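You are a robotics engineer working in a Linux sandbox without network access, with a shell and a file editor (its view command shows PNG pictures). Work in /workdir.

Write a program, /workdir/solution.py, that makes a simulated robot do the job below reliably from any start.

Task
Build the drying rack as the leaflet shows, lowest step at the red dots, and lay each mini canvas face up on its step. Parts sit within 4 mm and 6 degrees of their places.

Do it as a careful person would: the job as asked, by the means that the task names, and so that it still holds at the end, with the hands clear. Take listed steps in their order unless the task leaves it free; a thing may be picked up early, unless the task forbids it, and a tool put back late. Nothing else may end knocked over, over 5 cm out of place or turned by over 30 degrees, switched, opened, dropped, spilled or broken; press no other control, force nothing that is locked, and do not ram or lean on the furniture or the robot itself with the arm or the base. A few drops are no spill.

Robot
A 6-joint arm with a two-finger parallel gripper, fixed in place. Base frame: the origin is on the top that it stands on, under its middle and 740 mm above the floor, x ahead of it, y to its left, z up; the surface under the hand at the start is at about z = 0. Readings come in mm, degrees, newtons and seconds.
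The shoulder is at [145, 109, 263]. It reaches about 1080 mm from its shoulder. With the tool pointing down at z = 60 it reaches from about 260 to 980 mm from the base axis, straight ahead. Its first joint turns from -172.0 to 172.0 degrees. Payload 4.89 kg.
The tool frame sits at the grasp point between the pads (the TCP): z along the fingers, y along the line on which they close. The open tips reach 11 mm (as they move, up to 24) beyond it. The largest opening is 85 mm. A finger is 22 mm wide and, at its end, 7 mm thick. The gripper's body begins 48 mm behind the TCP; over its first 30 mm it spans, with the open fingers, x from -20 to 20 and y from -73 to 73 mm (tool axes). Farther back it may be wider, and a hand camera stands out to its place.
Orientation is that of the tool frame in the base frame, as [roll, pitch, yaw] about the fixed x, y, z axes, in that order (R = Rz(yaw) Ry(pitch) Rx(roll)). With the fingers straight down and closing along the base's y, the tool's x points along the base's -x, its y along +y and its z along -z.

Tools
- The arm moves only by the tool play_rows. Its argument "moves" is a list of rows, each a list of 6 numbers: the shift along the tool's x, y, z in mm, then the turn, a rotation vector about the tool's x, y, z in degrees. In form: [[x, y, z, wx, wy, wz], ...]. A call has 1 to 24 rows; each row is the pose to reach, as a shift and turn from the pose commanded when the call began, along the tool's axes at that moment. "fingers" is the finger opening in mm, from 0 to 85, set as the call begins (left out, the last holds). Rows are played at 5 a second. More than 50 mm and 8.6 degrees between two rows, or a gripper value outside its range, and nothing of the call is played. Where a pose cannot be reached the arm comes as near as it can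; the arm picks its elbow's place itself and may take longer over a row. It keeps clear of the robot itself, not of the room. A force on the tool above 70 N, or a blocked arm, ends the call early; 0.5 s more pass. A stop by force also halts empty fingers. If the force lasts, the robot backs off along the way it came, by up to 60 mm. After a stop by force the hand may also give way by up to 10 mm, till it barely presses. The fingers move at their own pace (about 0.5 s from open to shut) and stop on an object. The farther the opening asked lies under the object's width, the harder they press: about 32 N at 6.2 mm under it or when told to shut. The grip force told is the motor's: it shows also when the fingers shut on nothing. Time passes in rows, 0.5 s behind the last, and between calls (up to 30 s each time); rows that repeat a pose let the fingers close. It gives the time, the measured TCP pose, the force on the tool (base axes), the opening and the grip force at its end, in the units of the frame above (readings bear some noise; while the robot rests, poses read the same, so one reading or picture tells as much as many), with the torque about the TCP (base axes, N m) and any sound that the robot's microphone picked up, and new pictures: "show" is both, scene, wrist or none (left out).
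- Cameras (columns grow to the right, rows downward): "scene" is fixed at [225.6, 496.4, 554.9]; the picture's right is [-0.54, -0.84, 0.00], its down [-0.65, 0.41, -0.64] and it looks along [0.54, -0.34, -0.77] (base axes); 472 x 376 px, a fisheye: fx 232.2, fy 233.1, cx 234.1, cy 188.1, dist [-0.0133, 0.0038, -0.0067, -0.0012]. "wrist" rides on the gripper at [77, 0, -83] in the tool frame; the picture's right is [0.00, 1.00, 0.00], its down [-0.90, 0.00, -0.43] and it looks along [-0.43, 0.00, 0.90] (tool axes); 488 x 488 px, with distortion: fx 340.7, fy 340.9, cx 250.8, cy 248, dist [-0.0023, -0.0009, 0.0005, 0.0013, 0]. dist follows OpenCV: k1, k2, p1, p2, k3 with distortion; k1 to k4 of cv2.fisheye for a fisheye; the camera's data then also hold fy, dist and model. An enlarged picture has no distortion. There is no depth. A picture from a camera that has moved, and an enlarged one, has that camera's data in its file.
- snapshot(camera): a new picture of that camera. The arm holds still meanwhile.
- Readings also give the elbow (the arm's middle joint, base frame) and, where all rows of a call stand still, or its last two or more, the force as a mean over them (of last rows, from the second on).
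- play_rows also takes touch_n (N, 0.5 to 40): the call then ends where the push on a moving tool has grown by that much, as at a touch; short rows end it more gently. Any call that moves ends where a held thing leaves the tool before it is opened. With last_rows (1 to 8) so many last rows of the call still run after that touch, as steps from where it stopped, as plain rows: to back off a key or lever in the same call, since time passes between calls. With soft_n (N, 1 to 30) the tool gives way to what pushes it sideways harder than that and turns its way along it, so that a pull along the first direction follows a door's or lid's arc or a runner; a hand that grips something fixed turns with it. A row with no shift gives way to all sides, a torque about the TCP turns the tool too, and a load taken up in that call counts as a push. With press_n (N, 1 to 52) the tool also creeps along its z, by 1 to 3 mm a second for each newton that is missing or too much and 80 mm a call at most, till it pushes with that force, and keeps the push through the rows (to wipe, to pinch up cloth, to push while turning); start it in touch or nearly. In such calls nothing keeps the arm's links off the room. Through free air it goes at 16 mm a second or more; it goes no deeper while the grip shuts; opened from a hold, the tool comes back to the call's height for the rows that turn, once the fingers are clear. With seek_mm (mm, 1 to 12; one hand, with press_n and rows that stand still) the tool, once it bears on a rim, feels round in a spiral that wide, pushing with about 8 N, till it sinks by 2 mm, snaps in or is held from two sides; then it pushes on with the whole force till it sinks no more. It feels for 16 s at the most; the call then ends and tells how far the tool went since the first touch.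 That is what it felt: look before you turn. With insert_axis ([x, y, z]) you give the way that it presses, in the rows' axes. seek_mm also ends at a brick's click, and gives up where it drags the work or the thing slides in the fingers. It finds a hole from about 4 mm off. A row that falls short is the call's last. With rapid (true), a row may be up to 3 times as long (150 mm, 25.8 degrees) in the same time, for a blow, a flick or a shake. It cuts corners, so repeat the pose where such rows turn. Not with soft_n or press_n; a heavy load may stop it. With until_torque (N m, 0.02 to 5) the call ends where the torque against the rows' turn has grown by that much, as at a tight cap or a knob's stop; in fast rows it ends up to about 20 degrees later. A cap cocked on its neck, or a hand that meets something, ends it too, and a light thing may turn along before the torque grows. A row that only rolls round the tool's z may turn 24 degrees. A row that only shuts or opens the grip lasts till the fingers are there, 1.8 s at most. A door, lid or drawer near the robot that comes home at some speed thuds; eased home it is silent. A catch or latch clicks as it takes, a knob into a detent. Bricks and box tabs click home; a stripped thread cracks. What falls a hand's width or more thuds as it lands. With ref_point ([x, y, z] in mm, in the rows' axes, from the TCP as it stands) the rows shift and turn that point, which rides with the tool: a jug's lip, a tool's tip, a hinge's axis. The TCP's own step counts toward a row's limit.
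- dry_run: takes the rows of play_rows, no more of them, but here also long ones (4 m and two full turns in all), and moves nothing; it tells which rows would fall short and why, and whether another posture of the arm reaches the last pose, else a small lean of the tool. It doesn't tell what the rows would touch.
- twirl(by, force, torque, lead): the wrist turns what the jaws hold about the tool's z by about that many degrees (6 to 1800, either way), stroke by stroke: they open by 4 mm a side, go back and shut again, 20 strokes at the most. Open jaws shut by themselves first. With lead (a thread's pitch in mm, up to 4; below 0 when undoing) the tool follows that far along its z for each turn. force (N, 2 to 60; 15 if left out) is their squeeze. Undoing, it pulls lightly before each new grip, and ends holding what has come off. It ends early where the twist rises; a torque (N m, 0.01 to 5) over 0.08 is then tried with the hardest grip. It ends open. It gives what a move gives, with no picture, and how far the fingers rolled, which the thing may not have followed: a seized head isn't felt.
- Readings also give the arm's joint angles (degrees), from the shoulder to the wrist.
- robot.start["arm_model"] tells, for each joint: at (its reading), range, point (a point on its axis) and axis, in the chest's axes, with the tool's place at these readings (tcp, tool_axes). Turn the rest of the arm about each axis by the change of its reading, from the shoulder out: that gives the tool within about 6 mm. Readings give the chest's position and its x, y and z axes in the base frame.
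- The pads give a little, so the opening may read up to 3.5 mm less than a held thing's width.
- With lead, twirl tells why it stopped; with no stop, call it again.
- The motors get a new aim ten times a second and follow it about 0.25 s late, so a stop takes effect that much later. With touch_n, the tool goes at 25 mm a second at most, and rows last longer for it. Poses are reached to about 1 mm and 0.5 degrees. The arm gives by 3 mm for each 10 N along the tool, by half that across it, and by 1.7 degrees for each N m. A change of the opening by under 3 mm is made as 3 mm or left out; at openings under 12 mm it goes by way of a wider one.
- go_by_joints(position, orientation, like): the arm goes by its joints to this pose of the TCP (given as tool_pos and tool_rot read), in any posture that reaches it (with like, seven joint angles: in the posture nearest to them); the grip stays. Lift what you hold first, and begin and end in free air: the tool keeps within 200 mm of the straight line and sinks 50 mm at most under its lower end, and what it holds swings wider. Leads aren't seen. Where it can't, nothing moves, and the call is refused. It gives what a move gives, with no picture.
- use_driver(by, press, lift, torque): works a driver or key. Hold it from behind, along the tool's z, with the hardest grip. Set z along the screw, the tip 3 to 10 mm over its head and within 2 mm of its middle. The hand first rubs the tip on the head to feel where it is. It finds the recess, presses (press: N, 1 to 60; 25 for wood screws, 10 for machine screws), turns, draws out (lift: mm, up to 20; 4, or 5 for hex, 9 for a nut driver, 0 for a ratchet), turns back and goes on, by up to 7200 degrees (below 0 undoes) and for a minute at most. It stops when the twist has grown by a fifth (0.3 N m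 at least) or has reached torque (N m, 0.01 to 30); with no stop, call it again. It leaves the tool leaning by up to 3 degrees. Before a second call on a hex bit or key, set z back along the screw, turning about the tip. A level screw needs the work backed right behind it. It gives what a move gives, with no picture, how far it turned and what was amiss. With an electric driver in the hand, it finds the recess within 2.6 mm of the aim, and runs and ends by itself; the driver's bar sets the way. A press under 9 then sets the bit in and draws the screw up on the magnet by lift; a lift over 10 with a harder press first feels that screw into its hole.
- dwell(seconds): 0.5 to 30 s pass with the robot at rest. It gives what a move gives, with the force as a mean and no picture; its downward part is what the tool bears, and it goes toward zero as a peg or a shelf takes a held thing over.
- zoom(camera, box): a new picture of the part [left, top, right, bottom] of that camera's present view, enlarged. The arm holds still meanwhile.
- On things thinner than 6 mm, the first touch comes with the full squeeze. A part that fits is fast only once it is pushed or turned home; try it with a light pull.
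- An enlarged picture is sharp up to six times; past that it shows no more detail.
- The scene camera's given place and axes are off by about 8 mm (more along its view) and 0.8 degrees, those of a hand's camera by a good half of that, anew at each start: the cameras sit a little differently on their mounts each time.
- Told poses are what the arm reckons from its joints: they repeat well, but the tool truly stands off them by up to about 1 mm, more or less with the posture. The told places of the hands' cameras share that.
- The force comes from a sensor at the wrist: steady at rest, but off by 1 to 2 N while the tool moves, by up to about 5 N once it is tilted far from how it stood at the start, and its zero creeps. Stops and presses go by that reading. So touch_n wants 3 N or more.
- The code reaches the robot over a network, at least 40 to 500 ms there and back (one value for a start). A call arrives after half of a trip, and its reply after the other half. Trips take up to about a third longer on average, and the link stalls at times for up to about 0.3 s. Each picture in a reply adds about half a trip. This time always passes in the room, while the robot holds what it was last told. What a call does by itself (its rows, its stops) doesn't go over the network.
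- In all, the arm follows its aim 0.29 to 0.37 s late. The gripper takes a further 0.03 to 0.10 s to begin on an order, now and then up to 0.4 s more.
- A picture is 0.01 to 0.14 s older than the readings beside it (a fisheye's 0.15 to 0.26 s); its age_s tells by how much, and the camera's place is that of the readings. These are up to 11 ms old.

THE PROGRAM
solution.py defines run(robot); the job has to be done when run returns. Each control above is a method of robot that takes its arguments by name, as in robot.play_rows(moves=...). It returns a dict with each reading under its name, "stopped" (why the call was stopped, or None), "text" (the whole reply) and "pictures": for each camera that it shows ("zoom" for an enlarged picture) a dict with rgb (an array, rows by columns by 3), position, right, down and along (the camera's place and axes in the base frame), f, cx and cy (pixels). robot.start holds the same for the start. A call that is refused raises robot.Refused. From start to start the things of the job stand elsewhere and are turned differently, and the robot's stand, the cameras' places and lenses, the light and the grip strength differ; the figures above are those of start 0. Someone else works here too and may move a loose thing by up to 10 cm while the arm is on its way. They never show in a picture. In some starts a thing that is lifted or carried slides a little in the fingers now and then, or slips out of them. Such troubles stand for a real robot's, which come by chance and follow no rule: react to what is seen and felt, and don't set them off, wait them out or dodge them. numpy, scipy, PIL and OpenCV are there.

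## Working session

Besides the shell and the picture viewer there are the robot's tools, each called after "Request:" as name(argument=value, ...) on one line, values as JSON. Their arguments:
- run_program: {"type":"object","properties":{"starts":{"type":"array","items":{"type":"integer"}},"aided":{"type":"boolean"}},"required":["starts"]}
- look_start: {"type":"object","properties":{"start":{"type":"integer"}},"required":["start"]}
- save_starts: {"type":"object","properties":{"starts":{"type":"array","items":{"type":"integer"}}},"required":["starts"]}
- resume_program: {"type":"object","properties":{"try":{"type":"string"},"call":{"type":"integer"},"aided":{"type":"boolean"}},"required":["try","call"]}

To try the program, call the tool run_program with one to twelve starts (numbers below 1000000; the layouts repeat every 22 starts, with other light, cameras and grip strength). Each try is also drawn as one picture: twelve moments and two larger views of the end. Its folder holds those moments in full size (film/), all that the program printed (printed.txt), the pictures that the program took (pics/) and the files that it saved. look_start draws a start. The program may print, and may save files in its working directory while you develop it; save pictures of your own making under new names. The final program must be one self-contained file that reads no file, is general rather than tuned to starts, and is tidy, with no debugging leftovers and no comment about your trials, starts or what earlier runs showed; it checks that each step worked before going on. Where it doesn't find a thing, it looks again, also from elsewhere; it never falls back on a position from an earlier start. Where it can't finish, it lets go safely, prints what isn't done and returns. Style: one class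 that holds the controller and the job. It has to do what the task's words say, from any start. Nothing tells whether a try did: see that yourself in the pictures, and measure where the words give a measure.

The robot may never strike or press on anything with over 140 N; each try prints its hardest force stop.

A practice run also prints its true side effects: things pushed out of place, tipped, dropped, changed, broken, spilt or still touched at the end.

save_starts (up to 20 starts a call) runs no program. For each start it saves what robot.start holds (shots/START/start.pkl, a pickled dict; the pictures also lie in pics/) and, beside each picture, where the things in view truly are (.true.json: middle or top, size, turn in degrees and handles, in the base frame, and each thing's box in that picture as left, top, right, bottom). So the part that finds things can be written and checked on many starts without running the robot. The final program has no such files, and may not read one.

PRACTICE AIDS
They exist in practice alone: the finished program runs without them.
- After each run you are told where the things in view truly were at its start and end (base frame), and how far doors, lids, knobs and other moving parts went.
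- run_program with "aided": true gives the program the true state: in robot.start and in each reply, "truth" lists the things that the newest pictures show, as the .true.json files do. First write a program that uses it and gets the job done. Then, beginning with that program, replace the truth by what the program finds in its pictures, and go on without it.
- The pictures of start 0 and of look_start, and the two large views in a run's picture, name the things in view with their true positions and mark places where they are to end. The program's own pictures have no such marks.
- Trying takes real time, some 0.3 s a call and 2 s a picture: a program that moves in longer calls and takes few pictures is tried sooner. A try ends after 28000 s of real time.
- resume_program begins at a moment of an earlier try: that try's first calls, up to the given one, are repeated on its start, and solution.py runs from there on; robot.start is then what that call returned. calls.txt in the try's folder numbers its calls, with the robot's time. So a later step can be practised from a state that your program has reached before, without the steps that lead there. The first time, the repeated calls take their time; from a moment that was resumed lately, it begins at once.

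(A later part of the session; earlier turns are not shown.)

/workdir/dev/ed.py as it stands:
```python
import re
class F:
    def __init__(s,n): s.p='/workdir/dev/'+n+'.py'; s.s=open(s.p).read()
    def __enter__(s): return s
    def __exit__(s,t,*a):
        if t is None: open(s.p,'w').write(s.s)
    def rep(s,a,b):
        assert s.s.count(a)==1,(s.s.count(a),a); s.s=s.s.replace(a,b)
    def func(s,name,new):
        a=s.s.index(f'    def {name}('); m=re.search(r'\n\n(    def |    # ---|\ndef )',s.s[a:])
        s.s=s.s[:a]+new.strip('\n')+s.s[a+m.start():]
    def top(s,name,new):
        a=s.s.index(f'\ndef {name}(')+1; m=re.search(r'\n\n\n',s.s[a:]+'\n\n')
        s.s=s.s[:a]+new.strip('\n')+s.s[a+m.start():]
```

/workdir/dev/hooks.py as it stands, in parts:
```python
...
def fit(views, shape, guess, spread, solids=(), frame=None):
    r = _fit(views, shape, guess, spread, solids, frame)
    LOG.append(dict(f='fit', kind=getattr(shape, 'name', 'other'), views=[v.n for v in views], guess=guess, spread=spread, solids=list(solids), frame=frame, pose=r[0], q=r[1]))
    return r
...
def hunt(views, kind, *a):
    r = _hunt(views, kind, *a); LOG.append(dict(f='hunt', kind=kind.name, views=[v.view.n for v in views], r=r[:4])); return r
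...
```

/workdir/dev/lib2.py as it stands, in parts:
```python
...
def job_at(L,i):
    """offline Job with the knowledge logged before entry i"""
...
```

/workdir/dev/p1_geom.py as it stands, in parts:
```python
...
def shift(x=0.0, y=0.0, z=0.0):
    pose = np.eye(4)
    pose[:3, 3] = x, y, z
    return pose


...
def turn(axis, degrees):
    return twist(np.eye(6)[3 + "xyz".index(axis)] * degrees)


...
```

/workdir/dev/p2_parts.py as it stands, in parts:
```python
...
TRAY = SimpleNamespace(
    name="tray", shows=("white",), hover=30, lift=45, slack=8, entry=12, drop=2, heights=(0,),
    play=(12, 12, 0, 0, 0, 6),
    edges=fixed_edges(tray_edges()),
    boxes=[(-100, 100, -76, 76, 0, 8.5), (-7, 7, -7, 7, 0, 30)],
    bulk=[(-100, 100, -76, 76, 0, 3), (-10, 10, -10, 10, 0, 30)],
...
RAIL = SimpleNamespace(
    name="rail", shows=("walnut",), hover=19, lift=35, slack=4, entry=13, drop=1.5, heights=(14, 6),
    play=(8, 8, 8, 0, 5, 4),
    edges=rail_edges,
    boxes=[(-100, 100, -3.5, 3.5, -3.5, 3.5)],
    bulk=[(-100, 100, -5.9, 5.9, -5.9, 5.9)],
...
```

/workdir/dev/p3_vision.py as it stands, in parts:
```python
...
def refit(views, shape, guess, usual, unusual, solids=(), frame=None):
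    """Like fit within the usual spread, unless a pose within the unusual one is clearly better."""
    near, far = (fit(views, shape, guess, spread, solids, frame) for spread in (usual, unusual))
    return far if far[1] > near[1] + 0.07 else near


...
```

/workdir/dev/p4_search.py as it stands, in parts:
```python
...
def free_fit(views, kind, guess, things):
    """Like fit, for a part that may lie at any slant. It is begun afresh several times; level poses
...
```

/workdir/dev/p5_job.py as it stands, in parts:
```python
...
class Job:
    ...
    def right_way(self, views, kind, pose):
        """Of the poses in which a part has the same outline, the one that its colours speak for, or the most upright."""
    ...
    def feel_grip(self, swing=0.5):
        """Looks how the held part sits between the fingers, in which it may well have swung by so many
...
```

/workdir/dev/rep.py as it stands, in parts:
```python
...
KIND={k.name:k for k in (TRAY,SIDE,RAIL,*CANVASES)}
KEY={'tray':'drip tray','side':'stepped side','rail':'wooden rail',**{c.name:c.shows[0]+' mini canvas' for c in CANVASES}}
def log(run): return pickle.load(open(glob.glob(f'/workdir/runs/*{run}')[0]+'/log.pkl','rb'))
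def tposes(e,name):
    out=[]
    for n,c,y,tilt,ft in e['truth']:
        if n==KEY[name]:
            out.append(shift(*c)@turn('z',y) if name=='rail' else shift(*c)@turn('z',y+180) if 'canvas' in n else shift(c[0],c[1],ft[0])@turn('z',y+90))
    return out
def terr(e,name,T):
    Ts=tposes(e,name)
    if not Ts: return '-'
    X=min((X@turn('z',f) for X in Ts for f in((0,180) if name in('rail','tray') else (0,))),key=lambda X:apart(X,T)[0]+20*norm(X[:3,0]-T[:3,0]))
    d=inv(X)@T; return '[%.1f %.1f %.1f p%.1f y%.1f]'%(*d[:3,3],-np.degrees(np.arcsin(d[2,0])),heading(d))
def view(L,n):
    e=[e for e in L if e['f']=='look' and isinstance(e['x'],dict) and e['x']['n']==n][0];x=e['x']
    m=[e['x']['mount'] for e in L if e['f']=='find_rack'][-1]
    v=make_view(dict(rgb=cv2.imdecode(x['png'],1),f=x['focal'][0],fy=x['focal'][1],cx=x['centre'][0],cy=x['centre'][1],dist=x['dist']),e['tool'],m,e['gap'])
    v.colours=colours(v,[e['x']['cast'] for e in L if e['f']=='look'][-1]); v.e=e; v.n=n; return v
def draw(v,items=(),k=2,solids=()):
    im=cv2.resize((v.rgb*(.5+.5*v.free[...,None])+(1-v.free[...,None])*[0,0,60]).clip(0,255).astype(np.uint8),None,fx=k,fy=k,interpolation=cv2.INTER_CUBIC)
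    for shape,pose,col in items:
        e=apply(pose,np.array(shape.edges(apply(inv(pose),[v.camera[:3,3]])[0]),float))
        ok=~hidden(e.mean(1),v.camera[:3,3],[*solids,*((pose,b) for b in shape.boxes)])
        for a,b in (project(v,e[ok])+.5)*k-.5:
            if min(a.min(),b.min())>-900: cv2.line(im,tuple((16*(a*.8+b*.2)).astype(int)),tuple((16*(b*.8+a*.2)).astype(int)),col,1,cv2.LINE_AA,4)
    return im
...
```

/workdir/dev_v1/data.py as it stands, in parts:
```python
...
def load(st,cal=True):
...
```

```bash
cd /workdir && python3 dev/rep.py 030_start7 160 420 | cut -c1-260
```

```text
166  hunt [25, 26] [array([ 335. , -348.4,   10.4])]
183  hunt [27, 28, 29, 30] [array([ 337.4, -348.6,    8.8])]
184  fit tray [27, 28, 29, 30] q0.64 moved [ 3.  -1.3 -7.7 -0.  -0.  -1.1] [-0.4 0.4 1.1 p-0.0 y-0.5]
185  fit tray [27, 28, 29, 30] q0.65 moved [-5.  -1.3 -7.7 -0.  -0.  -1.1] [-0.4 0.4 1.1 p-0.0 y-0.5]
193  search black 27 [0.86, 0.38, 0.28]
194  fit tray [27, 28, 29, 30] q0.58 moved [-3.2 -2.8  0.  -0.  -0.  -0.5] [0.7 -0.6 0.0 p-0.0 y-0.5]
195 RECOVER cpu31  [(array([ 338.4, -347.4,    1.1]), 'tilt 0 yaw 177')] truth [([338.0, -347.0, 15.0], -93.0, 0)]
196 PLAN tray True grip [  -2.2   -0.   -32.2  -15.7   -0.  -179.3] to [ 310.  -133.1   28.8    0.     0.    -0. ] cpu1
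197  play {'fingers': 42} left [-0.1 -0.1  0. ] gap 42.0 [-2.6, -1.7, -0.2]  
203  fit tray [31] q0.62 moved [ 2.1  0.2 -0.  -0.   0.  -0.1] [1.7 0.5 1.1 p-0.1 y-0.5]
205  play {'touch_n': 5} left [ 0.3 -0.1  0.4] gap 42.0 [-0.6, 0.5, 0.5]  
206  play {'fingers': 15} left [ 0.2 -0.   0.5] gap 22.1 [-0.9, 0.8, 1.8]  
210  fit tray [32] q0.64 moved [ 0.8  0.3 -0.6  0.  -0.2  0.1] [2.0 0.0 1.2 p0.0 y0.3]
211  fit tray [32] q0.64 moved [ 0.9  0.3 -0.6  0.  -0.3  0. ] [2.1 0.0 1.2 p-0.1 y0.3]
215  play {'fingers': 0} left [0.2 0.3 0.6] gap 0.0 [0.1, 0.4, 0.0]  Trouble('the tray slipped out')
216 DO t210 call 122 cpu32 Trouble('the tray slipped out')
225  hunt [33, 34] [array([ 342.2, -277.8,   36.5]), array([ 341.5, -277.4,   33.8])]
242  hunt [35, 36, 37, 38] [array([ 342.8, -278.8,   31. ])]
243  fit tray [35, 36, 37, 38] q0.42 moved [ 1.4 -1.1  9.7  0.  -0.   2. ] [-5.0 1.9 21.3 p0.0 y-0.2]
244  fit tray [35, 36, 37, 38] q0.35 moved [-1.4 -0.3 -4.  -0.   0.   1.9] [0.3 1.3 35.0 p-0.0 y-0.1]
252  search black 35 [0.6, 0.39, 0.29]
253  fit tray [35, 36, 37, 38] q0.31 moved [-5.   0.5 -0.  -0.  -0.   3.3] [-3.2 2.3 -0.0 p-0.0 y-1.7]
254 RECOVER cpu23  [(array([ 343.7, -279.7,   32.5]), 'tilt 169 yaw -64')] truth [([343.0, -281.0, 37.0], -154.0, 11)]
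265 PLAN t259 call 146 cpu0 NoGrip('the tray cannot be gripped')
266 DO t259 call 146 cpu24 NoGrip('the tray cannot be gripped')
275  hunt [41, 42] [array([ 342.3, -277.3,   35.5]), array([ 342. , -277.5,   37.7])]
292  hunt [43, 44, 45, 46] [array([ 341.5, -276.5,   34.4])]
293  fit tray [43, 44, 45, 46] q0.41 moved [ 3.5 -0.7 12.2  0.  -0.   0.6] [-5.5 1.5 22.2 p0.0 y-0.2]
294  fit tray [43, 44, 45, 46] q0.34 moved [ 1.2  0.   0.4 -0.  -0.   0.6] [0.2 0.8 34.1 p0.0 y-0.2]
302  search black 43 [0.57, 0.39, 0.23]
303  fit tray [43, 44, 45, 46] q0.29 moved [-4.5  3.   0.   0.  -0.  -0. ] [1.5 6.2 0.0 p-0.0 y-5.0]
304 RECOVER cpu23  [(array([ 343.5, -279.7,   32.1]), 'tilt 169 yaw -64')] truth [([343.0, -281.0, 37.0], -154.0, 11)]
305 PLAN t287 call 164 cpu0 NoGrip('the tray cannot be gripped')
306 DO t287 call 164 cpu23 NoGrip('the tray cannot be gripped')
315  hunt [47, 48] [array([ 341.8, -277.4,   34.4]), array([ 342.1, -277.3,   36.9])]
332  hunt [49, 50, 51, 52] [array([ 342.5, -279.1,   31.2])]
333  fit tray [49, 50, 51, 52] q0.36 moved [ 1.7  0.8 -1.9 -0.   0.   2. ] [-0.1 -1.4 33.2 p-0.0 y-0.6]
334  fit tray [49, 50, 51, 52] q0.40 moved [-1.2  1.1  9.  -0.   0.   1.4] [4.9 -1.6 22.3 p-0.0 y-0.1]
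342  search black 49 [0.57, 0.4, 0.26]
343  fit tray [49, 50, 51, 52] q0.29 moved [-2.8  2.2 -0.  -0.  -0.   2.1] [3.2 5.1 -0.0 p-0.0 y-2.9]
344 RECOVER cpu24  [(array([ 343.5, -279.6,   32.3]), 'tilt 169 yaw 116')] truth [([343.0, -281.0, 37.0], -154.0, 11)]
345 PLAN t331 call 182 cpu0 NoGrip('the tray cannot be gripped')
346 DO t331 call 182 cpu24 NoGrip('the tray cannot be gripped')
347 PLAN side True grip [-10.   0. -82.   0.   0.   0.] to [ 310.  -221.1   12.8    0.     0.    -0. ] cpu0
348  play {'fingers': 22} left [0.  0.1 0. ] gap 22.1 [-2.2, -3.0, -0.8]  
354  fit side [53] q0.66 moved [-0.3 -0.4 -0.  -0.   0.   0.1] [0.0 -0.0 -0.0 p-0.0 y0.2]
356  play {'touch_n': 5} left [ 0.1 -0.3  0.1] gap 22.1 [-1.3, -0.1, 0.8]  
357  play {'fingers': 2} left [ 0.1 -0.3  0.1] gap 8.8 [-2.4, 0.2, 5.7]  
361  fit side [54] q0.54 moved [ 0.2 -0.4 -0.3 -0.1  0.  -0. ] [0.2 -0.3 -0.3 p-0.2 y-0.0]
362  fit side [54] q0.57 moved [ 1.6 -0.4 -0.9 -0.1 -0.5 -0. ] [1.6 -0.3 -1.0 p-0.7 y-0.0]
366  play {'fingers': 0} left [-0.2  0.2 -0.3] gap 0.0 [-0.3, -0.5, 0.5]  Trouble('the side slipped out')
367 DO t380 call 199 cpu1 Trouble('the side slipped out')
376  hunt [55, 56] [array([ 342.6, -201.1,   46.5]), array([ 344.9, -200.7,   46.1]), array([ 318. , -246.1,   58.2]), array([ 318.5, -237.8,   72.4])]
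393  hunt [57, 58, 59, 60] [array([ 343.5, -199.6,   51. ]), array([ 342. , -200.1,   49.5]), array([ 341.5, -203.1,   35. ]), array([ 342.2, -199.1,   56.3])]
394  fit side [57, 58, 59, 60] q0.68 moved [ 5.4 -5.9  5.3 -0.  -0.  -0. ] [8.9 -63.7 4.2 p0.0 y-172.0]
395  fit side [57, 58, 59, 60] q0.68 moved [-2.6 -5.9  5.3 -0.  -0.  -0. ] [8.9 -63.7 4.2 p0.0 y-172.0]
403  fit side [57, 58, 59, 60] q0.40 moved [ 0.9  4.2  5.2  0.   0.2 -0. ] [9.0 -63.7 4.2 p-0.0 y8.1]
404  fit side [57, 58, 59, 60] q0.40 moved [-7.1  4.2  5.2  0.   0.2  0. ] [9.0 -63.7 4.2 p0.0 y8.1]
412  fit side [57, 58, 59, 60] q0.40 moved [-0.1 -4.8  2.   0.   0.1  0. ] [9.0 -63.7 4.2 p0.0 y8.1]
413  fit side [57, 58, 59, 60] q0.40 moved [-8.1 -4.8  2.   0.   0.1  0. ] [9.0 -63.7 4.2 p0.0 y8.1]
```

```bash
cd /workdir && python3 dev/rep.py 030_start3 590 840 | cut -c1-220
```

```text
590  fit rail [76] q0.32 moved [ 7.7  0.9  5.  -0.   8.5 -0.1] [-23.0 0.8 30.0 p-51.6 y0.2]
591  fit rail [76] q0.36 moved [12.5  1.   5.8 -0.  -2.6 -0.1] [-13.7 1.0 30.2 p-42.7 y0.1]
592  fit rail [76] q0.36 moved [ 2.7 -0.5  0.2  0.   1.4  0.1] [-15.3 -0.6 14.9 p-18.8 y0.1]
593  fit rail [76] q0.38 moved [-1.1  0.3 -2.5  0.  -1.7 -0. ] [-20.6 0.1 3.2 p18.2 y-0.2]
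594  fit rail [76] q0.28 moved [  9.6   0.1 -14.4   0.1  -1.5  -0.2] [-23.2 -0.1 -15.5 p38.4 y-0.6]
595  fit rail [76] q0.33 moved [-2.7 -0.5  2.  -0.   2.2  0. ] [-24.6 -0.6 2.6 p62.1 y-0.6]
596  fit rail [76] q0.26 moved [ 3.7 -0.4 -4.   0.   5.3 -0.1] [-32.5 -0.6 -6.1 p85.2 y-4.5]
600  play {'touch_n': 5} left [ 0.4 -0.8  5.2] gap 11.8 [-0.6, -0.3, 0.5] stopped in row 12: the force on the tool 
601 SEAT t619 call 338 cpu0  True [ 0.3 -0.8  0.2]
602  play {'fingers': 25} left [-0.7  1.   0.1] gap 24.7 [-1.1, -0.2, -0.3]  
614  fit rail [77, 78] q0.38 moved [-1.4 -1.   0.4 -0.  -0.   0. ] [-13.8 -0.4 -4.7 p0.0 y-0.0]
615  fit rail [77, 78] q0.49 moved [-5.4 -0.   6.3  0.   0.   0. ] [-17.8 0.6 1.3 p0.0 y-0.0]
624  fit rail [77, 78, 79, 80] q0.30 moved [ 0.  -1.1 -0.1 -0.   0.1  0.1] [-12.4 -0.4 -5.1 p0.2 y0.1]
625  fit rail [77, 78, 79, 80] q0.49 moved [-5.2 -0.2  5.3  0.  -0.   0. ] [-17.5 0.5 0.3 p0.0 y0.0]
627 DO t640 call 354 cpu5 
628 PLAN rail True grip [ -12.    -0.   -19.5   -0.    -0.  -180. ] to [ 366.3 -133.4  138.     0.     0.    90. ] cpu1
629  play {'fingers': 25} left [ 0.1 -0.1  0. ] gap 24.7 [-1.3, 1.1, -0.8]  
635  fit rail [81] q0.50 moved [-0.1 -0.1  0.   0.  -0.  -0. ] [-17.7 0.4 0.3 p0.0 y-0.0]
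637  play {'touch_n': 5} left [-0.4 -0.1  0.6] gap 24.7 [-0.4, 0.2, -1.0]  
638  play {'fingers': 4.699999999999999} left [-0.3 -0.1  0.7] gap 11.8 [-0.4, 0.3, -1.1]  
642  fit rail [82] q0.54 moved [ 0.1 -0.1 -0.2 -0.   0.   0. ] [-17.4 -0.4 0.4 p-0.2 y-0.1]
643  fit rail [82] q0.52 moved [ 0.2 -0.1 -1.5 -0.  -0.3  0.1] [-17.3 -0.4 -0.8 p-0.5 y-0.0]
649  fit rail [83] q0.53 moved [-0.7 -0.1 -0.1 -0.  -0.   0. ] [-18.3 0.0 0.8 p-0.2 y-0.1]
650  fit rail [83] q0.52 moved [-4.6 -0.1 -0.8 -0.  -0.5  0. ] [-22.2 0.0 0.0 p-0.7 y-0.1]
653  play {'touch_n': 5} left [-0.  -0.4  1.4] gap 11.8 [-0.7, 0.6, 1.3]  
656  fit rail [84] q0.49 moved [ 0.7 -0.1 -0.9 -0.  -5.  -0.1] [-17.8 0.2 -2.2 p-4.7 y-0.2]
657  fit rail [84] q0.50 moved [-3.8 -0.1 -1.3  0.  -6.6 -0.1] [-22.2 0.2 -2.6 p-6.3 y-0.2]
660  play {'touch_n': 5} left [0.1 0.  0.5] gap 11.8 [-0.9, 0.2, 0.8]  
663  fit rail [85] q0.44 moved [ 1.1 -0.1 -0.2 -0.  -4.6 -0. ] [-16.3 -0.2 -2.7 p-4.7 y-0.3]
664  fit rail [85] q0.51 moved [-2.4 -0.1 -0.  -0.  -6.1 -0. ] [-19.8 -0.2 -2.5 p-6.2 y-0.2]
667  play {'touch_n': 5} left [-0.  -0.2  1.5] gap 11.8 [0.2, 0.0, 0.5]  
670  fit rail [86] q0.39 moved [-2.   0.  -0.   0.  -1.6  0.1] [-19.0 0.1 -1.9 p-1.6 y-0.1]
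671  fit rail [86] q0.49 moved [-0.9 -0.   1.1 -0.  -5.4 -0.1] [-17.9 0.0 -0.8 p-5.4 y-0.3]
674  play {'touch_n': 5} left [ 0.1 -0.4 10.5] gap 11.8 [-0.6, 0.1, -1.3] stopped in row 8: the force on the tool  
677  fit rail [87] q0.49 moved [ 0.5 -0.  -1.3 -0.  -2.1 -0.1] [-17.1 -0.1 -0.4 p-2.2 y-0.0]
678  fit rail [87] q0.50 moved [ 0.3 -0.1 -1.7 -0.  -1.9 -0.1] [-17.3 -0.1 -0.8 p-2.0 y-0.0]
681  play {'touch_n': 5} left [0.3 0.1 1.3] gap 11.8 [0.6, 0.0, -0.2]  
684  fit rail [88] q0.36 moved [ 0.3  0.1 -0.4 -0.  -2.1 -0.1] [-16.7 -0.0 -2.1 p-2.4 y-0.0]
685  fit rail [88] q0.44 moved [-2.4  0.   1.3 -0.1 -4.9 -0.3] [-19.4 -0.0 -0.4 p-5.3 y-0.2]
688  play {'touch_n': 5} left [-0.3  0.8  0.6] gap 11.8 [-0.7, 0.1, -0.6]  
691  fit rail [89] q0.30 moved [ 0.6  0.3 -1.3  0.1 -3.2  0.3] [-18.0 0.3 -2.5 p-3.7 y0.3]
692  fit rail [89] q0.43 moved [ 2.6 -0.  -0.5  0.  -7.9 -0. ] [-16.1 -0.0 -1.7 p-8.3 y0.0]
694 SEAT t706 call 393 cpu1  False [ 0.7  3.3 34.3]
695 DO t706 call 393 cpu2 Trouble('the rail does not go down in its place')
703  fit rail [90] q0.41 moved [ 0.5 -0.2 -1.   0.  -0.3  0.1] [-13.7 -0.4 -8.6 p-30.4 y0.3]
704  fit rail [90] q0.38 moved [-6.8  0.9  6.  -0.2  3.6 -0.5] [-23.5 0.7 -6.3 p-26.4 y-0.5]
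705  fit rail [90] q0.29 moved [-3.1  0.2 -0.  -0.   5.5  0. ] [-9.5 0.0 7.0 p55.4 y0.4]
706  fit rail [90] q0.25 moved [  3.    0.3 -12.5   0.   10.7  -0. ] [-14.5 0.1 -9.8 p40.6 y0.3]
707  fit rail [90] q0.31 moved [ 14.3   0.6 -12.6  -0.   -3.6   0.3] [-1.4 0.5 -15.3 p6.3 y0.5]
708  fit rail [90] q0.42 moved [  1.4   0.6  21.7   0.  -11.1   0.2] [-17.0 0.3 17.5 p-21.2 y0.4]
709  fit rail [90] q0.53 moved [18.8  0.6 21.4 -0.1 14.2 -0.2] [-17.6 0.4 16.4 p-35.9 y-0.1]
710  fit rail [90] q0.36 moved [-4.5 -0.2  3.5 -0.1  2.8 -0.1] [-15.5 -0.4 -17.7 p-67.3 y-0.3]
711  fit rail [90] q0.34 moved [-11.5   0.3   3.1   0.   11.6  -0. ] [-10.4 0.1 -28.1 p-78.5 y-0.4]
712  fit rail [90] q0.28 moved [ 2.4  0.5 -1.5  0.  -2.8 -0.1] [2.9 -0.3 -14.6 p-67.1 y0.6]
716  play {'touch_n': 5} left [-0.2 -0.1 20.8] gap 11.8 [0.6, 0.4, -1.3] stopped in row 4: the force on the tool  
719  fit rail [91] q0.20 moved [-0.  -0.   0.9  0.   0.5  0. ] [-5.0 -0.5 23.0 p-0.3 y-0.0]
720  fit rail [91] q0.38 moved [ -5.7  -0.4 -13.8   0.   -5.6   0.1] [-10.5 -0.9 8.2 p-6.4 y0.0]
721  fit rail [91] q0.22 moved [-4.2  0.7  4.9 -0.1  4.2  0.1] [24.0 0.2 4.0 p83.4 y1.4]
722  fit rail [91] q0.24 moved [-17.    0.5  20.6  -0.   -3.2   0. ] [26.3 -0.1 32.8 p56.0 y0.1]
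723  fit rail [91] q0.28 moved [-7.7  0.8 35.8 -0.  -9.7  0.2] [28.4 0.3 47.7 p29.5 y0.2]
724  fit rail [91] q0.23 moved [-2.3 -0.2 -1.  -0.  -1.8 -0.2] [1.5 -0.7 19.9 p17.4 y-0.3]
725  fit rail [91] q0.35 moved [ 2.8  1.   1.6 -0.1 -1.  -0.1] [-12.0 0.5 23.4 p-21.8 y-0.1]
726  fit rail [91] q0.27 moved [-0.5  0.4  1.9 -0.1  1.7 -0.1] [-23.9 -0.1 17.9 p-39.1 y-0.2]
727  fit rail [91] q0.27 moved [ 8.2  0.4  3.2 -0.   9.2 -0. ] [-27.3 -0.0 18.7 p-51.6 y-0.2]
728  fit rail [91] q0.23 moved [ 6.4  0.  -2.5 -0.   3.8  0.1] [-28.7 -0.4 7.5 p-77.0 y-0.2]
731  play {'touch_n': 5} left [-0.2  0.5 12.7] gap 11.8 [1.3, 0.0, -2.1] stopped in row 7: the force on the tool  
734  fit rail [92] q0.42 moved [ 0.6 -1.  -2.6  0.1 -2.1  0.1] [-8.7 -0.7 5.3 p-2.2 y0.2]
735  fit rail [92] q0.41 moved [-6.7  0.3 -8.6  0.2 -4.5  0.3] [-15.9 0.6 -0.6 p-4.6 y0.4]
738  play {'touch_n': 5} left [-0.3  0.1  9.7] gap 11.8 [0.4, 0.3, -2.2] stopped in row 9: the force on the tool  
741  fit rail [93] q0.34 moved [ 0.4 -1.3 -2.   0.  -0.4  0. ] [-8.4 -1.7 3.0 p-0.3 y0.1]
742  fit rail [93] q0.42 moved [-4.8  0.2 -4.7 -0.1 -2.  -0.1] [-13.6 -0.2 0.3 p-1.9 y-0.0]
743  fit rail [93] q0.22 moved [-1.4  0.9 -1.4 -0.1  1.2  0.2] [1.3 0.5 -0.7 p81.3 y2.4]
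744  fit rail [93] q0.19 moved [ -5.1   0.7 -15.1  -0.    5.    0.2] [-14.5 0.3 -1.8 p65.1 y0.7]
745  fit rail [93] q0.24 moved [-3.6 -0.2 13.4  0.  -0.1 -0. ] [4.3 -0.6 16.2 p40.1 y0.1]
746  fit rail [93] q0.19 moved [-1.9  0.  10.1 -0.1  3.8 -0.3] [-3.4 -0.4 15.1 p24.0 y-0.2]
747  fit rail [93] q0.33 moved [-3.5 -0.3 -1.2  0.  -2.3  0. ] [-15.1 -0.7 1.4 p-22.2 y0.0]
748  fit rail [93] q0.32 moved [ 3.9 -0.  -0.   0.  16.4  0. ] [-12.1 -0.4 3.9 p-23.4 y0.0]
749  fit rail [93] q0.27 moved [-5.2 -0.2 -1.8 -0.  -4.8  0. ] [-18.0 -0.6 -7.2 p-64.6 y-0.2]
750  fit rail [93] q0.25 moved [-2.2 -0.3 -5.5 -0.1 -7.   0.2] [-12.6 -0.7 -8.5 p-86.9 y0.5]
753  play {'touch_n': 5} left [0.4 0.  5. ] gap 11.8 [0.1, 0.4, -2.1] stopped in row 13: the force on the tool 
754 SEAT t737 call 414 cpu1  True [ 0.4 -1.3 -0. ]
755  play {'fingers': 25} left [0. 0. 0.] gap 24.7 [0.2, 0.1, -2.3]  
767  fit rail [94, 95] q0.69 moved [ 0.1 -0.8 -0.1 -0.   0.   0.1] [-0.2 -0.1 0.9 p0.1 y0.1]
768  fit rail [94, 95] q0.69 moved [ 0.2 -0.8 -0.2  0.   0.1  0.2] [-0.2 -0.1 0.8 p0.2 y0.1]
769  fit rail [94, 95] q0.67 moved [ 0.3  0.  -0.2 -0.   0.1  0.1] [-0.1 -0.3 0.8 p0.1 y0.1]
770  fit rail [94, 95] q0.67 moved [ 0.3  0.1 -0.6 -0.   0.3  0.2] [-0.0 -0.2 0.4 p0.3 y0.2]
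771  fit rail [94, 95] q0.70 moved [ 0.7 -0.1 -0.2  0.   0.1  0.1] [-0.7 -0.4 0.8 p0.1 y0.1]
772  fit rail [94, 95] q0.70 moved [ 0.7 -0.1 -0.3  0.   0.2  0.1] [-0.6 -0.4 0.7 p0.2 y0.1]
773  fit rail [94, 95] q0.66 moved [ 0.6 -0.1 -0.  -0.   0.  -0. ] [-0.7 -0.4 1.0 p0.0 y-0.0]
774  fit rail [94, 95] q0.66 moved [ 0.7 -0.1 -0.1  0.   0.1 -0. ] [-0.7 -0.4 0.9 p0.1 y-0.0]
776 PLAN rail True grip [ 12.    0.  -19.5   0.    0.    0. ] to [ 366.3 -133.4  138.     0.     0.    90. ] cpu1
777  play {'fingers': 25} left [0.  0.1 0.1] gap 24.7 [-1.7, 0.0, 0.1]  
783  fit rail [96] q0.38 moved [-0.6  0.7  0.   0.  -0.   0.2] [-14.5 -0.3 0.3 p-0.1 y0.0]
785  play {'touch_n': 5} left [-0.1  0.9  0.1] gap 24.7 [-0.9, -0.4, -0.7]  
786  play {'fingers': 4.699999999999999} left [-0.1  0.9  0.1] gap 11.8 [-0.5, -0.2, -0.9]  
790  fit rail [97] q0.40 moved [ 0.6  0.1  0.2  0.   0.1 -0. ] [-12.5 0.5 1.0 p-0.1 y0.1]
791  fit rail [97] q0.34 moved [  5.1  -0.9 -25.6  -0.    5.   -0.2] [-8.0 -0.7 -24.7 p4.8 y-0.1]
792  fit rail [97] q0.30 moved [-8.4 -1.2 -3.7  0.  12.6  0. ] [-19.4 -0.8 5.0 p-67.6 y1.1]
793  fit rail [97] q0.35 moved [ 6.9 -1.8  1.3  0.  -2.   0. ] [-15.5 -1.3 18.6 p-62.2 y0.9]
794  fit rail [97] q0.36 moved [-5.1 -0.8 -3.3  0.   6.   0. ] [-16.8 -0.5 3.2 p-34.2 y0.4]
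795  fit rail [97] q0.42 moved [ -6.    0.5 -21.8  -0.1  -1.2  -0.3] [-11.4 0.8 -17.5 p-21.4 y-0.0]
796  fit rail [97] q0.55 moved [ 12.9   0.1   3.5   0.  -15.7  -0. ] [-1.0 0.5 -4.2 p4.1 y0.0]
797  fit rail [97] q0.28 moved [  3.5   0.  -14.7   0.1  -4.6  -0.1] [-23.6 0.2 -20.1 p35.2 y-0.3]
798  fit rail [97] q0.32 moved [-4.1 -0.6  4.4  0.   1.6 -0. ] [-18.7 -0.3 -3.1 p61.4 y-0.7]
799  fit rail [97] q0.30 moved [-4.  -1.2 -1.9  0.   6.8 -0.1] [-27.0 -0.8 -6.2 p86.5 y-7.8]
801 DO t770 call 433 cpu4 Trouble('the rail slid in the fingers')
803  fit rail [98] q0.57 moved [ 0.   0.1  0.2  0.  -0.1 -0. ] [-0.9 0.5 -4.1 p4.0 y0.1]
804  fit rail [98] q0.68 moved [ 0.3  0.1  3.7  0.  -3.1 -0. ] [-0.4 0.5 -0.6 p1.0 y0.1]
807  play {'touch_n': 5} left [-0.1  0.7  4. ] gap 11.8 [-0.6, -0.3, -0.7] stopped in row 13: the force on the tool 
808 SEAT t776 call 436 cpu0  True [ 0.   0.7 -1. ]
809  play {'fingers': 25} left [ 0.  -0.1  0. ] gap 24.7 [-1.1, -0.1, -0.8]  
812 PLAN rail True grip [ 12.    0.  -19.5   0.    0.    0. ] to [ 366.3 -133.4  138.     0.     0.    90. ] cpu1
813  play {'fingers': 25} left [ 0.6 -0.5  0.1] gap 24.7 [-1.4, -0.4, -1.6]  
819  fit rail [99] q0.52 moved [-0.   0.1  0.   0.   0.  -0. ] [0.1 -0.2 -0.8 p0.1 y0.1]
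821  play {'touch_n': 5} left [ 0.3 -0.1  0.5] gap 24.7 [-0.6, 0.0, -0.9]  
822  play {'fingers': 4.699999999999999} left [ 0.3 -0.1  0.5] gap 11.8 [-1.0, -0.1, -0.7]  
826  fit rail [100] q0.66 moved [-0.1  0.1  0.3  0.   0.1 -0.1] [-0.8 -0.1 0.7 p-0.3 y0.0]
827  fit rail [100] q0.64 moved [-0.1  0.1 -0.8  0.   1.6 -0. ] [-0.9 -0.1 -0.4 p1.2 y0.1]
833  fit rail [101] q0.67 moved [ 0.   0.1  0.2  0.   0.1 -0.1] [-0.4 -0.1 0.1 p-0.0 y0.0]
834  fit rail [101] q0.66 moved [-0.   0.1 -0.6  0.   1.2 -0. ] [-0.4 -0.1 -0.7 p1.2 y0.1]
837  play {'touch_n': 5} left [ 0.5 -0.3  4.3] gap 11.8 [-0.6, -0.5, -1.2] stopped in row 13: the force on the tool 
838 SEAT t801 call 453 cpu0  True [ 0.4 -0.3 -0.6]
839  play {'fingers': 25} left [0.  0.1 0. ] gap 24.3 [-0.6, 0.2, -1.5]  
```

```bash
cd /workdir && python3 dev/rep.py 030_start3 565 592 | cut -c1-200; python3 dev/rep.py 030_start6 505 560 | cut -c1-200; cat > /tmp/a.py <<'E'
exec(open('/workdir/dev/lib2.py').read())
L=log('030_start7')
p=[p for n,p,pl in L[254]['x']['things'] if n=='tray'][0]
ims=[draw(view(L,n),[(TRAY,p,(0,255,0))],1) for n in (35,36,37,38)]
h=min(i.shape[0] for i in ims)
cv2.imwrite('/tmp/o.png',np.vstack([np.hstack(ims[:2]),np.hstack(ims[2:])])[...,::-1])
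L=log('030_start3')
ims=[]
for n in (74,75,76,81,82,97):
    e=[e for e in L if e['f']=='fit' and e['views']==[n]]
    b=max(e,key=lambda e:e['q'])
    ims.append(cv2.resize(draw(view(L,n),[(RAIL,b['pose'],(0,255,0))],1),(488,488)))
cv2.imwrite('/tmp/o2.png',np.vstack([np.hstack(ims[:3]),np.hstack(ims[3:])])[...,::-1])
E
python3 /tmp/a.py
```

```text
565 DO t576 call 318 cpu4 
566 PLAN rail True grip [ 12.    0.  -19.5   0.    0.    0. ] to [ 366.3 -133.4  138.     0.     0.    90. ] cpu1
567  play {'fingers': 25} left [0.  0.1 0. ] gap 24.3 [-1.7, 0.3, 0.7]  
573  fit rail [74] q0.44 moved [-0.2  0.3  0.   0.  -0.  -0.1] [-0.6 -0.2 0.0 p-0.0 y0.1]
575  play {'touch_n': 5} left [ 0.5 -0.3  0.3] gap 24.3 [-0.7, 0.0, -0.2]  
576  play {'fingers': 4.699999999999999} left [ 0.5 -0.3  0.3] gap 11.8 [-0.8, 0.1, -0.2]  
580  fit rail [75] q0.64 moved [ 0.5  0.   0.1  0.  -0.  -0.1] [0.1 0.3 0.4 p-0.0 y0.0]
581  fit rail [75] q0.65 moved [ 0.5 -0.   1.2 -0.  -0.7 -0.1] [0.2 0.3 1.5 p-0.7 y-0.0]
587  fit rail [76] q0.28 moved [ 0.2 -0.3 -0.1 -0.  -0.  -0. ] [-17.3 -0.4 9.3 p-0.1 y-0.1]
588  fit rail [76] q0.37 moved [ 4.7 -0.2 -9.3 -0.  10.6 -0.1] [-12.7 -0.4 0.1 p10.5 y-0.2]
589  fit rail [76] q0.26 moved [-1.7 -1.   3.2 -0.  -3.3 -0. ] [-29.8 -1.0 21.7 p-83.5 y2.2]
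590  fit rail [76] q0.32 moved [ 7.7  0.9  5.  -0.   8.5 -0.1] [-23.0 0.8 30.0 p-51.6 y0.2]
591  fit rail [76] q0.36 moved [12.5  1.   5.8 -0.  -2.6 -0.1] [-13.7 1.0 30.2 p-42.7 y0.1]
510  fit rail [69, 70] q0.63 moved [ 0.1 -0.1 -0.3 -0.  -0.  -0. ] [0.3 -0.7 0.6 p-0.1 y-0.1]
511  fit rail [69, 70] q0.63 moved [ 0.1 -0.  -0.9 -0.  -0.  -0.1] [0.3 -0.6 -0.0 p-0.1 y-0.2]
513 DO t528 call 294 cpu4 
514 PLAN rail True grip [ -12.    -0.   -19.5   -0.    -0.  -180. ] to [ 294.6 -132.9  107.9    0.1    0.1  -90.1] cpu1
515  play {'fingers': 25} left [0.  0.1 0. ] gap 24.4 [0.9, -0.4, 1.5]  
521  fit rail [71] q0.39 moved [-0.7 -0.1  0.  -0.   0.  -0.3] [0.8 -0.3 -8.0 p-0.0 y-0.8]
523  play {'touch_n': 5} left [-0.1  0.2  6.4] gap 24.4 [0.7, -0.2, 1.2] stopped in row 11: the force on the tool 
525 PICK t547 call 303 cpu0 Trouble('the rail is not where it was')
526 DO t547 call 303 cpu1 Trouble('the rail is not where it was')
535  hunt [72, 73] [array([309.6, 285.7,  11.4])]
552  hunt [74, 75, 76, 77] [array([309.6, 284.8,  10.6])]
553  fit rail [74, 75, 76, 77] q0.53 moved [ 2.6  3.   1.2  0.  -0.4 -0. ] [-0.3 -0.4 -0.4 p0.0 y-0.5]
554  fit rail [74, 75, 76, 77] q0.53 moved [-5.4  3.   1.2  0.  -0.4 -0. ] [-0.3 -0.4 -0.4 p0.0 y-0.5]
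```

View /tmp/o.png

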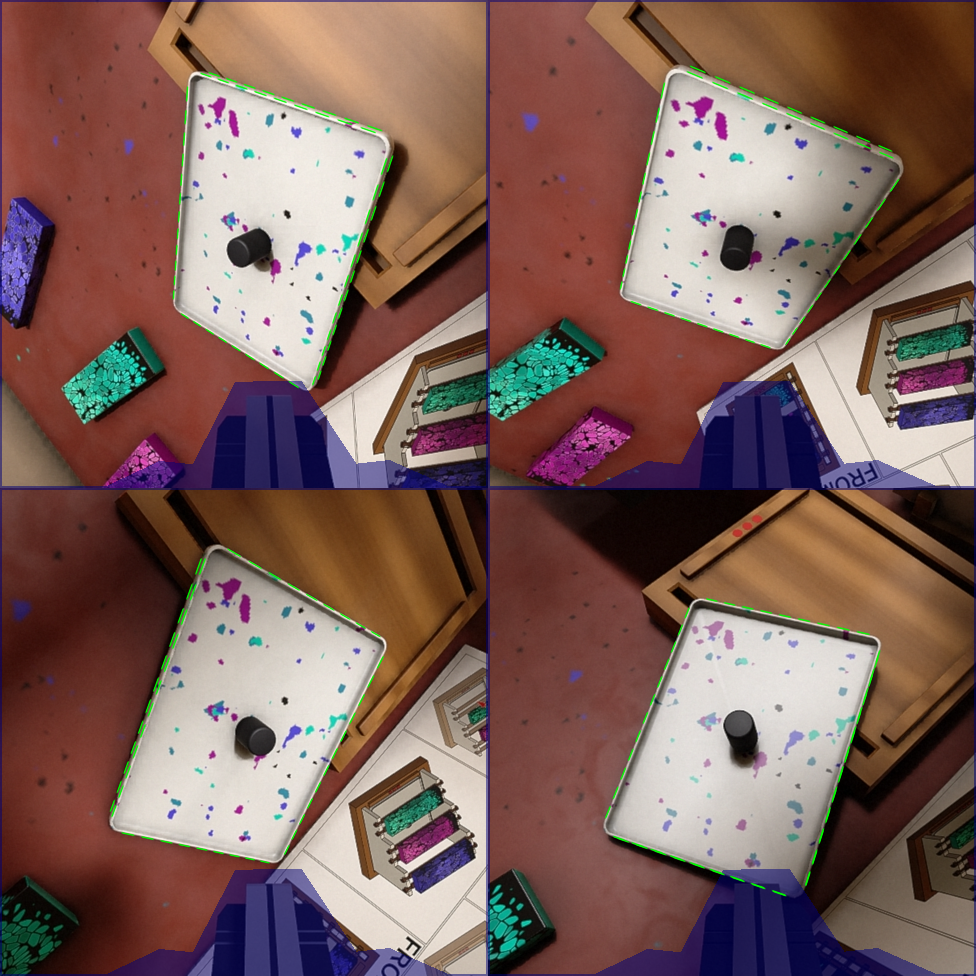

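View /tmp/o2.png

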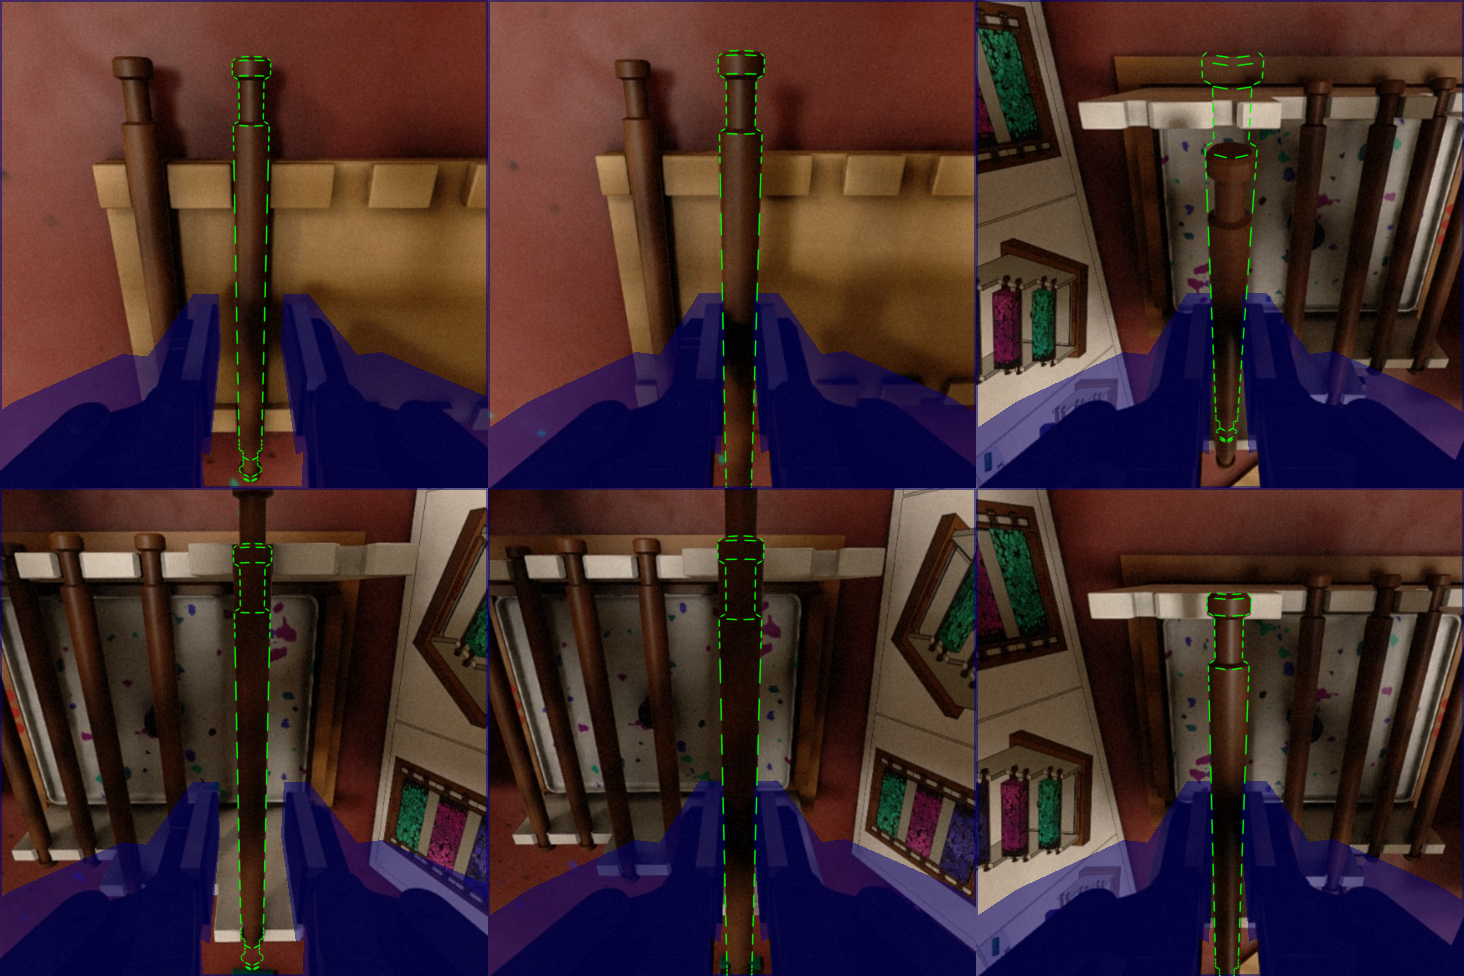

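```bash
cd /workdir && cat dev/slips.py; ls runs | sed 's/_start.*//' | uniq -c | tr '\n' ' '; cat > /tmp/s.py <<'E'
exec(open('/workdir/dev/rep.py').read().split("if __name__")[0])
import os
for d in sorted(glob.glob('/workdir/runs/*')):
    if not os.path.exists(d+'/log.pkl'): continue
    try: L=pickle.load(open(d+'/log.pkl','rb'))
    except Exception as e: continue
    hold=None; out=[]
    for i,e in enumerate(L):
        if e['f']=='plan' and isinstance(e['x'],dict) and e['x'].get('r') is not None: 
            hold=e['x']['r'][0]; kind=e['x']['kind']; first=None
        if e['f']=='feel_grip' and isinstance(e['x'],dict) and hold is not None:
            Ts=tposes(e,kind)
            if not Ts: continue
            c=min((inv(e['tool'])@T for T in Ts),key=lambda T:norm(T[:3,3]))[:3,3]
            tl=[t[3] for t in e['truth'] if t[0]==KEY[kind]]
            if first is None: first=c; dd=c-inv(hold)[:3,3]; tag='lift'
            else: dd=c-first; tag='carry'
            if norm(dd)>4 and kind!='xx': out.append('%d %s %s %s t%s'%(i,kind[:4],tag,dd.round(0),max(tl))); first=c
    if out: print(d[14:], ' ; '.join(out)[:330])
E
python3 /tmp/s.py
```

```text
exec(open('/workdir/dev/lib2.py').read())
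for d in sorted(glob.glob(f'/workdir/runs/{sys.argv[1]}*')):
    L=log(d.split('/')[-1])
    for i,e in enumerate(L):
        if e['f']=='plan' and e['x']['r']: P=e
        if e['f']=='play' and e['err'] and 'slipped' in e['err']:
            k=P['x']['kind']; n=next((x for x in L[i:] if x['f']=='inspect'),None)
            print(d[-11:],i,k,'from',P['x']['pose'][:3,3],'grip',(P['x']['r'][0][:3,3]),'lean %.0f'%np.degrees(np.arccos(-P['x']['r'][0][2,2])),'at',e['tool'][:3,3],'to',e['x']['goal'][:3,3],[t[1:4] for t in (n or e)['truth'] if t[0]==KEY[k]][:2])
      1 002       1 003       1 004       1 005       1 006       1 007       6 008       1 009      12 010       1 011      11 012       1 013       1 014       1 015       6 016       1 017      12 018       1 019       1 020       1 021       1 022       1 023       1 024       1 025       3 026       1 027       4 028       3 029       4 030 Traceback (most recent call last):
  File "/tmp/s.py", line 9, in <module>
    if e['f']=='plan' and isinstance(e['x'],dict) and e['x'].get('r') is not None:
       ~^^^^^
TypeError: tuple indices must be integers or slices, not str
```

```bash
cd /workdir && sed -i "s/^    hold=None; out=\[\]/    if not L or not isinstance(L[0],dict): continue\n    hold=None; out=[]/" /tmp/s.py && python3 /tmp/s.py 2>&1 | tail -50
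```

```text
013_start7 857 side carry [-0. -0.  8.] t4 ; 878 side lift [ 5. -0. -1.] t0
015_start7 646 gree lift [-2. -0.  4.] t0
016_start17 188 tray carry [-7. -0. 44.] t23 ; 195 tray carry [ -3.  -0. -25.] t11 ; 202 tray carry [  1.   0. -12.] t4 ; 239 tray carry [-27.  -0.  36.] t34 ; 566 side carry [-2.  2.  9.] t5 ; 573 side carry [-3.  1.  4.] t7 ; 580 side carry [-4. -1. -0.] t6 ; 594 side carry [-5. -1. -5.] t4 ; 610 side carry [-5. -1. -0.] t4 ; 717 side car
016_start18 644 mage carry [-1. -1.  4.] t0
016_start3 171 tray carry [-1. -1.  4.] t0
018_start10 579 gree carry [2. 1. 5.] t0 ; 652 viol carry [0. 0. 4.] t0
018_start12 205 side lift [0. 0. 5.] t1
019_start12 51 side lift [-57.  -1. -21.] t74 ; 58 side carry [58.  0. 21.] t1
023_start17 167 viol lift [ 3. 14.  6.] t0
026_start12 513 rail carry [-13.  -1.  10.] t45 ; 621 mage carry [ 0. -0.  5.] t0
027_start12 32 rail carry [-9.  1.  4.] t23 ; 148 mage carry [-0.  1.  6.] t1
029_start2 1960 rail lift [ 4. -1. -3.] t23
030_start3 232 tray lift [ 3. -6. 16.] t11 ; 239 tray carry [ -2.   5. -14.] t1 ; 597 rail carry [-18.   0.   9.] t23 ; 644 rail lift [18. -0.  1.] t23 ; 672 rail carry [ 0.  0. -4.] t23 ; 693 rail carry [-2.  0. -4.] t23 ; 800 rail lift [-13.  -0.   1.] t23
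030_start6 232 tray lift [ 2. -6. 15.] t11 ; 239 tray carry [ -2.   5. -14.] t0 ; 344 side lift [-65.  -0. -27.] t105 ; 351 side carry [63.  0. 32.] t4
030_start7 449 side lift [-51.   0. -37.] t90 ; 456 side carry [52.  0. 37.] t0 ; 498 side carry [ 3. -0. -3.] t1 ; 510 side carry [-56.  -0. -35.] t93 ; 543 side lift [-52.  -1. -37.] t90 ; 550 side carry [52.  1. 38.] t1 ; 592 side carry [ 3.  0. -4.] t2 ; 604 side carry [-56.   0. -34.] t93 ; 637 side lift [-44.  -0. -47.] t90 ; 644 sid
030_start8 231 tray lift [-1. -0.  4.] t2 ; 281 side carry [-1. -0.  7.] t1 ; 406 side lift [-4.  2. 19.] t5 ; 418 side carry [ -4.  -0. -10.] t1 ; 481 side lift [-0.  1. 18.] t0 ; 626 side lift [-1. -1. -5.] t0 ; 980 gree carry [ 1. -1.  4.] t0
```

```bash
cd /workdir && cp -r dev /tmp/dev_ctx3 && cat > /tmp/e.py <<'E'
import sys; sys.path.insert(0,'/workdir/dev')
from ed import F
with F('p2_parts') as f:
    f.rep('''#   slack, drop  how far it may slide in the fingers, and how far above its place it may be let go''',
'''#   slides   how far it can slide across and along the fingers; slack: how much of that does no harm
#   drop     how far above its place it may be let go''')
    f.rep('''    play=(12, 12, 0, 0, 0, 6),
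''','''    play=(12, 12, 0, 0, 0, 6), slides=(10, 20),
''')
    f.rep("play=(8, 1.5, 9, 3, 5, 0.5),","play=(8, 1.5, 9, 3, 5, 0.5), slides=(10, 26),")
    f.rep("play=(8, 8, 8, 0, 5, 4),","play=(24, 8, 8, 0, 5, 4), slides=(24, 6),")
    f.rep("play=(12, 10, 0, 0, 0, 6),","play=(12, 10, 0, 0, 0, 6), slides=(10, 20),")
    f.rep('''    rests=[np.eye(4)], flips=[(0, turn("z", spin)) for spin in (0, 180)], tells=[])''',
'''    rests=[np.eye(4)], flips=[(0, turn("z", spin) @ over) for spin in (0, 180) for over in (np.eye(4), TRAY_OVER)], tells=[])''')
    f.rep('''TRAY = SimpleNamespace(''','''TRAY_OVER = shift(z=8.5) @ turn("x", 180)
TRAY = SimpleNamespace(''')
with F('p3_vision') as f:
    f.rep("reach = min(norm(lengthwise * spread), 6)","reach = min(norm(lengthwise * spread), 24 if shape is RAIL else 6)")
with F('p5_job') as f:
    f.rep('''        guess, slid = self.tool @ held.grip, (10, 1.2, 26, 0.3, 12, 0.6)
        pose, quality = refit(views, held.kind, guess, (1.5, 1.2, 1.2, 0.2, swing, 0.6), slid, frame=self.tool)
''','''        guess, slid = self.tool @ held.grip, (held.kind.slides[0], 1.2, held.kind.slides[1], 0.3, 12, 0.6)
        pose, quality = refit(views, held.kind, guess, (1.5, 1.2, 1.2, 0.2, swing, 0.6), slid, frame=self.tool)
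''')
    f.rep('''            fits = [free_fit(views, kind, guess, self.things) for guess in hunt(clues, kind, self.table, 12)[:3]]
''','''            fits = [free_fit(views, kind, self.right_way(views, kind, guess), self.things)
                    for guess in hunt(clues, kind, self.table, 12)[:3]]
''')
E
python3 /tmp/e.py; cat > /tmp/t.py <<'E'
exec(open('/workdir/dev/lib2.py').read())
import time
def hand(run,i):
    L=log(run); e=L[i]; assert e['f']=='feel_grip',e['f']
    k=i-1
    while L[k]['f']=='fit': k-=1
    v=view(L,L[k]['x']['n']); j=job_at(L,i); j.tool=e['tool']; j.gap=e['gap']; j.look=lambda:v
    j.held=SimpleNamespace(kind=KIND[e['x']['kind']],grip=inv(j.tool)@L[k+1]['guess'])
    t=time.time(); r=j.feel_grip(L[k+1]['spread'][4]); P=j.tool@j.held.grip
    q=fit([v],j.held.kind,P,(.3,.3,.3,.1,.1,.1))[1]
    print(run,i,r,'q%.2f'%q,terr(e,e['x']['kind'],P),'was',terr(e,e['x']['kind'],j.tool@e['x']['grip']),'%.1fs'%(time.time()-t))
    return cv2.resize(draw(v,[(j.held.kind,P,(0,255,0))],1),(400,400))
if __name__=='__main__':
    ims=[hand(*a) for a in [('030_start3',597),('030_start3',644),('030_start3',651),('030_start3',658),('030_start3',713),('030_start3',800),('026_start12',513),('027_start12',32)]]
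    cv2.imwrite('/tmp/o.png',np.vstack([np.hstack(ims[:4]),np.hstack(ims[4:])])[...,::-1])
    L=log('030_start3')
    for i,ns in ((614,(77,78)),(624,(77,78,79,80))):
        vs=[view(L,n) for n in ns]; t=time.time()
        p,q=refit(vs,RAIL,L[i]['guess'],L[i]['spread'],RAIL.play,L[i]['solids']); print(q,terr(vs[-1].e,'rail',p),time.time()-t)
E
python3 /tmp/t.py
```

```text
030_start3 597 True q0.42 [1.3 -0.2 2.3 p13.7 y-0.2] was [-12.7 -0.2 0.1 p10.5 y-0.2] 0.2s
030_start3 644 True q0.62 [-0.7 -0.3 0.4 p0.3 y-0.1] was [-17.4 -0.3 0.4 p-0.2 y-0.1] 0.2s
030_start3 651 True q0.61 [-1.2 0.1 -0.0 p-0.4 y-0.1] was [-18.3 0.1 0.8 p-0.2 y-0.1] 0.2s
030_start3 658 True q0.58 [-2.0 0.2 -0.1 p-5.8 y-0.1] was [-17.8 0.3 -2.2 p-4.7 y-0.1] 0.2s
030_start3 713 True q0.40 [-13.7 -0.2 -8.6 p-30.4 y0.1] was [-17.6 -0.3 16.4 p-35.9 y0.1] 0.9s
030_start3 800 True q0.67 [-0.4 0.4 0.3 p0.5 y0.1] was [-1.0 0.4 -4.2 p4.1 y0.1] 0.2s
026_start12 513 False q0.19 [12.8 -1.0 11.0 p-0.0 y0.1] was [12.0 -0.9 10.8 p0.1 y-0.1] 1.1s
027_start12 32 True q0.53 [-0.3 -0.0 0.1 p-20.3 y-0.1] was [4.4 0.0 1.9 p-19.6 y-0.2] 1.2s
0.6616808625724587 [0.0 0.6 1.0 p-0.2 y0.0] 0.772392749786377
0.6580790614517305 [0.2 0.5 0.4 p-0.1 y0.0] 1.3578660488128662
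```

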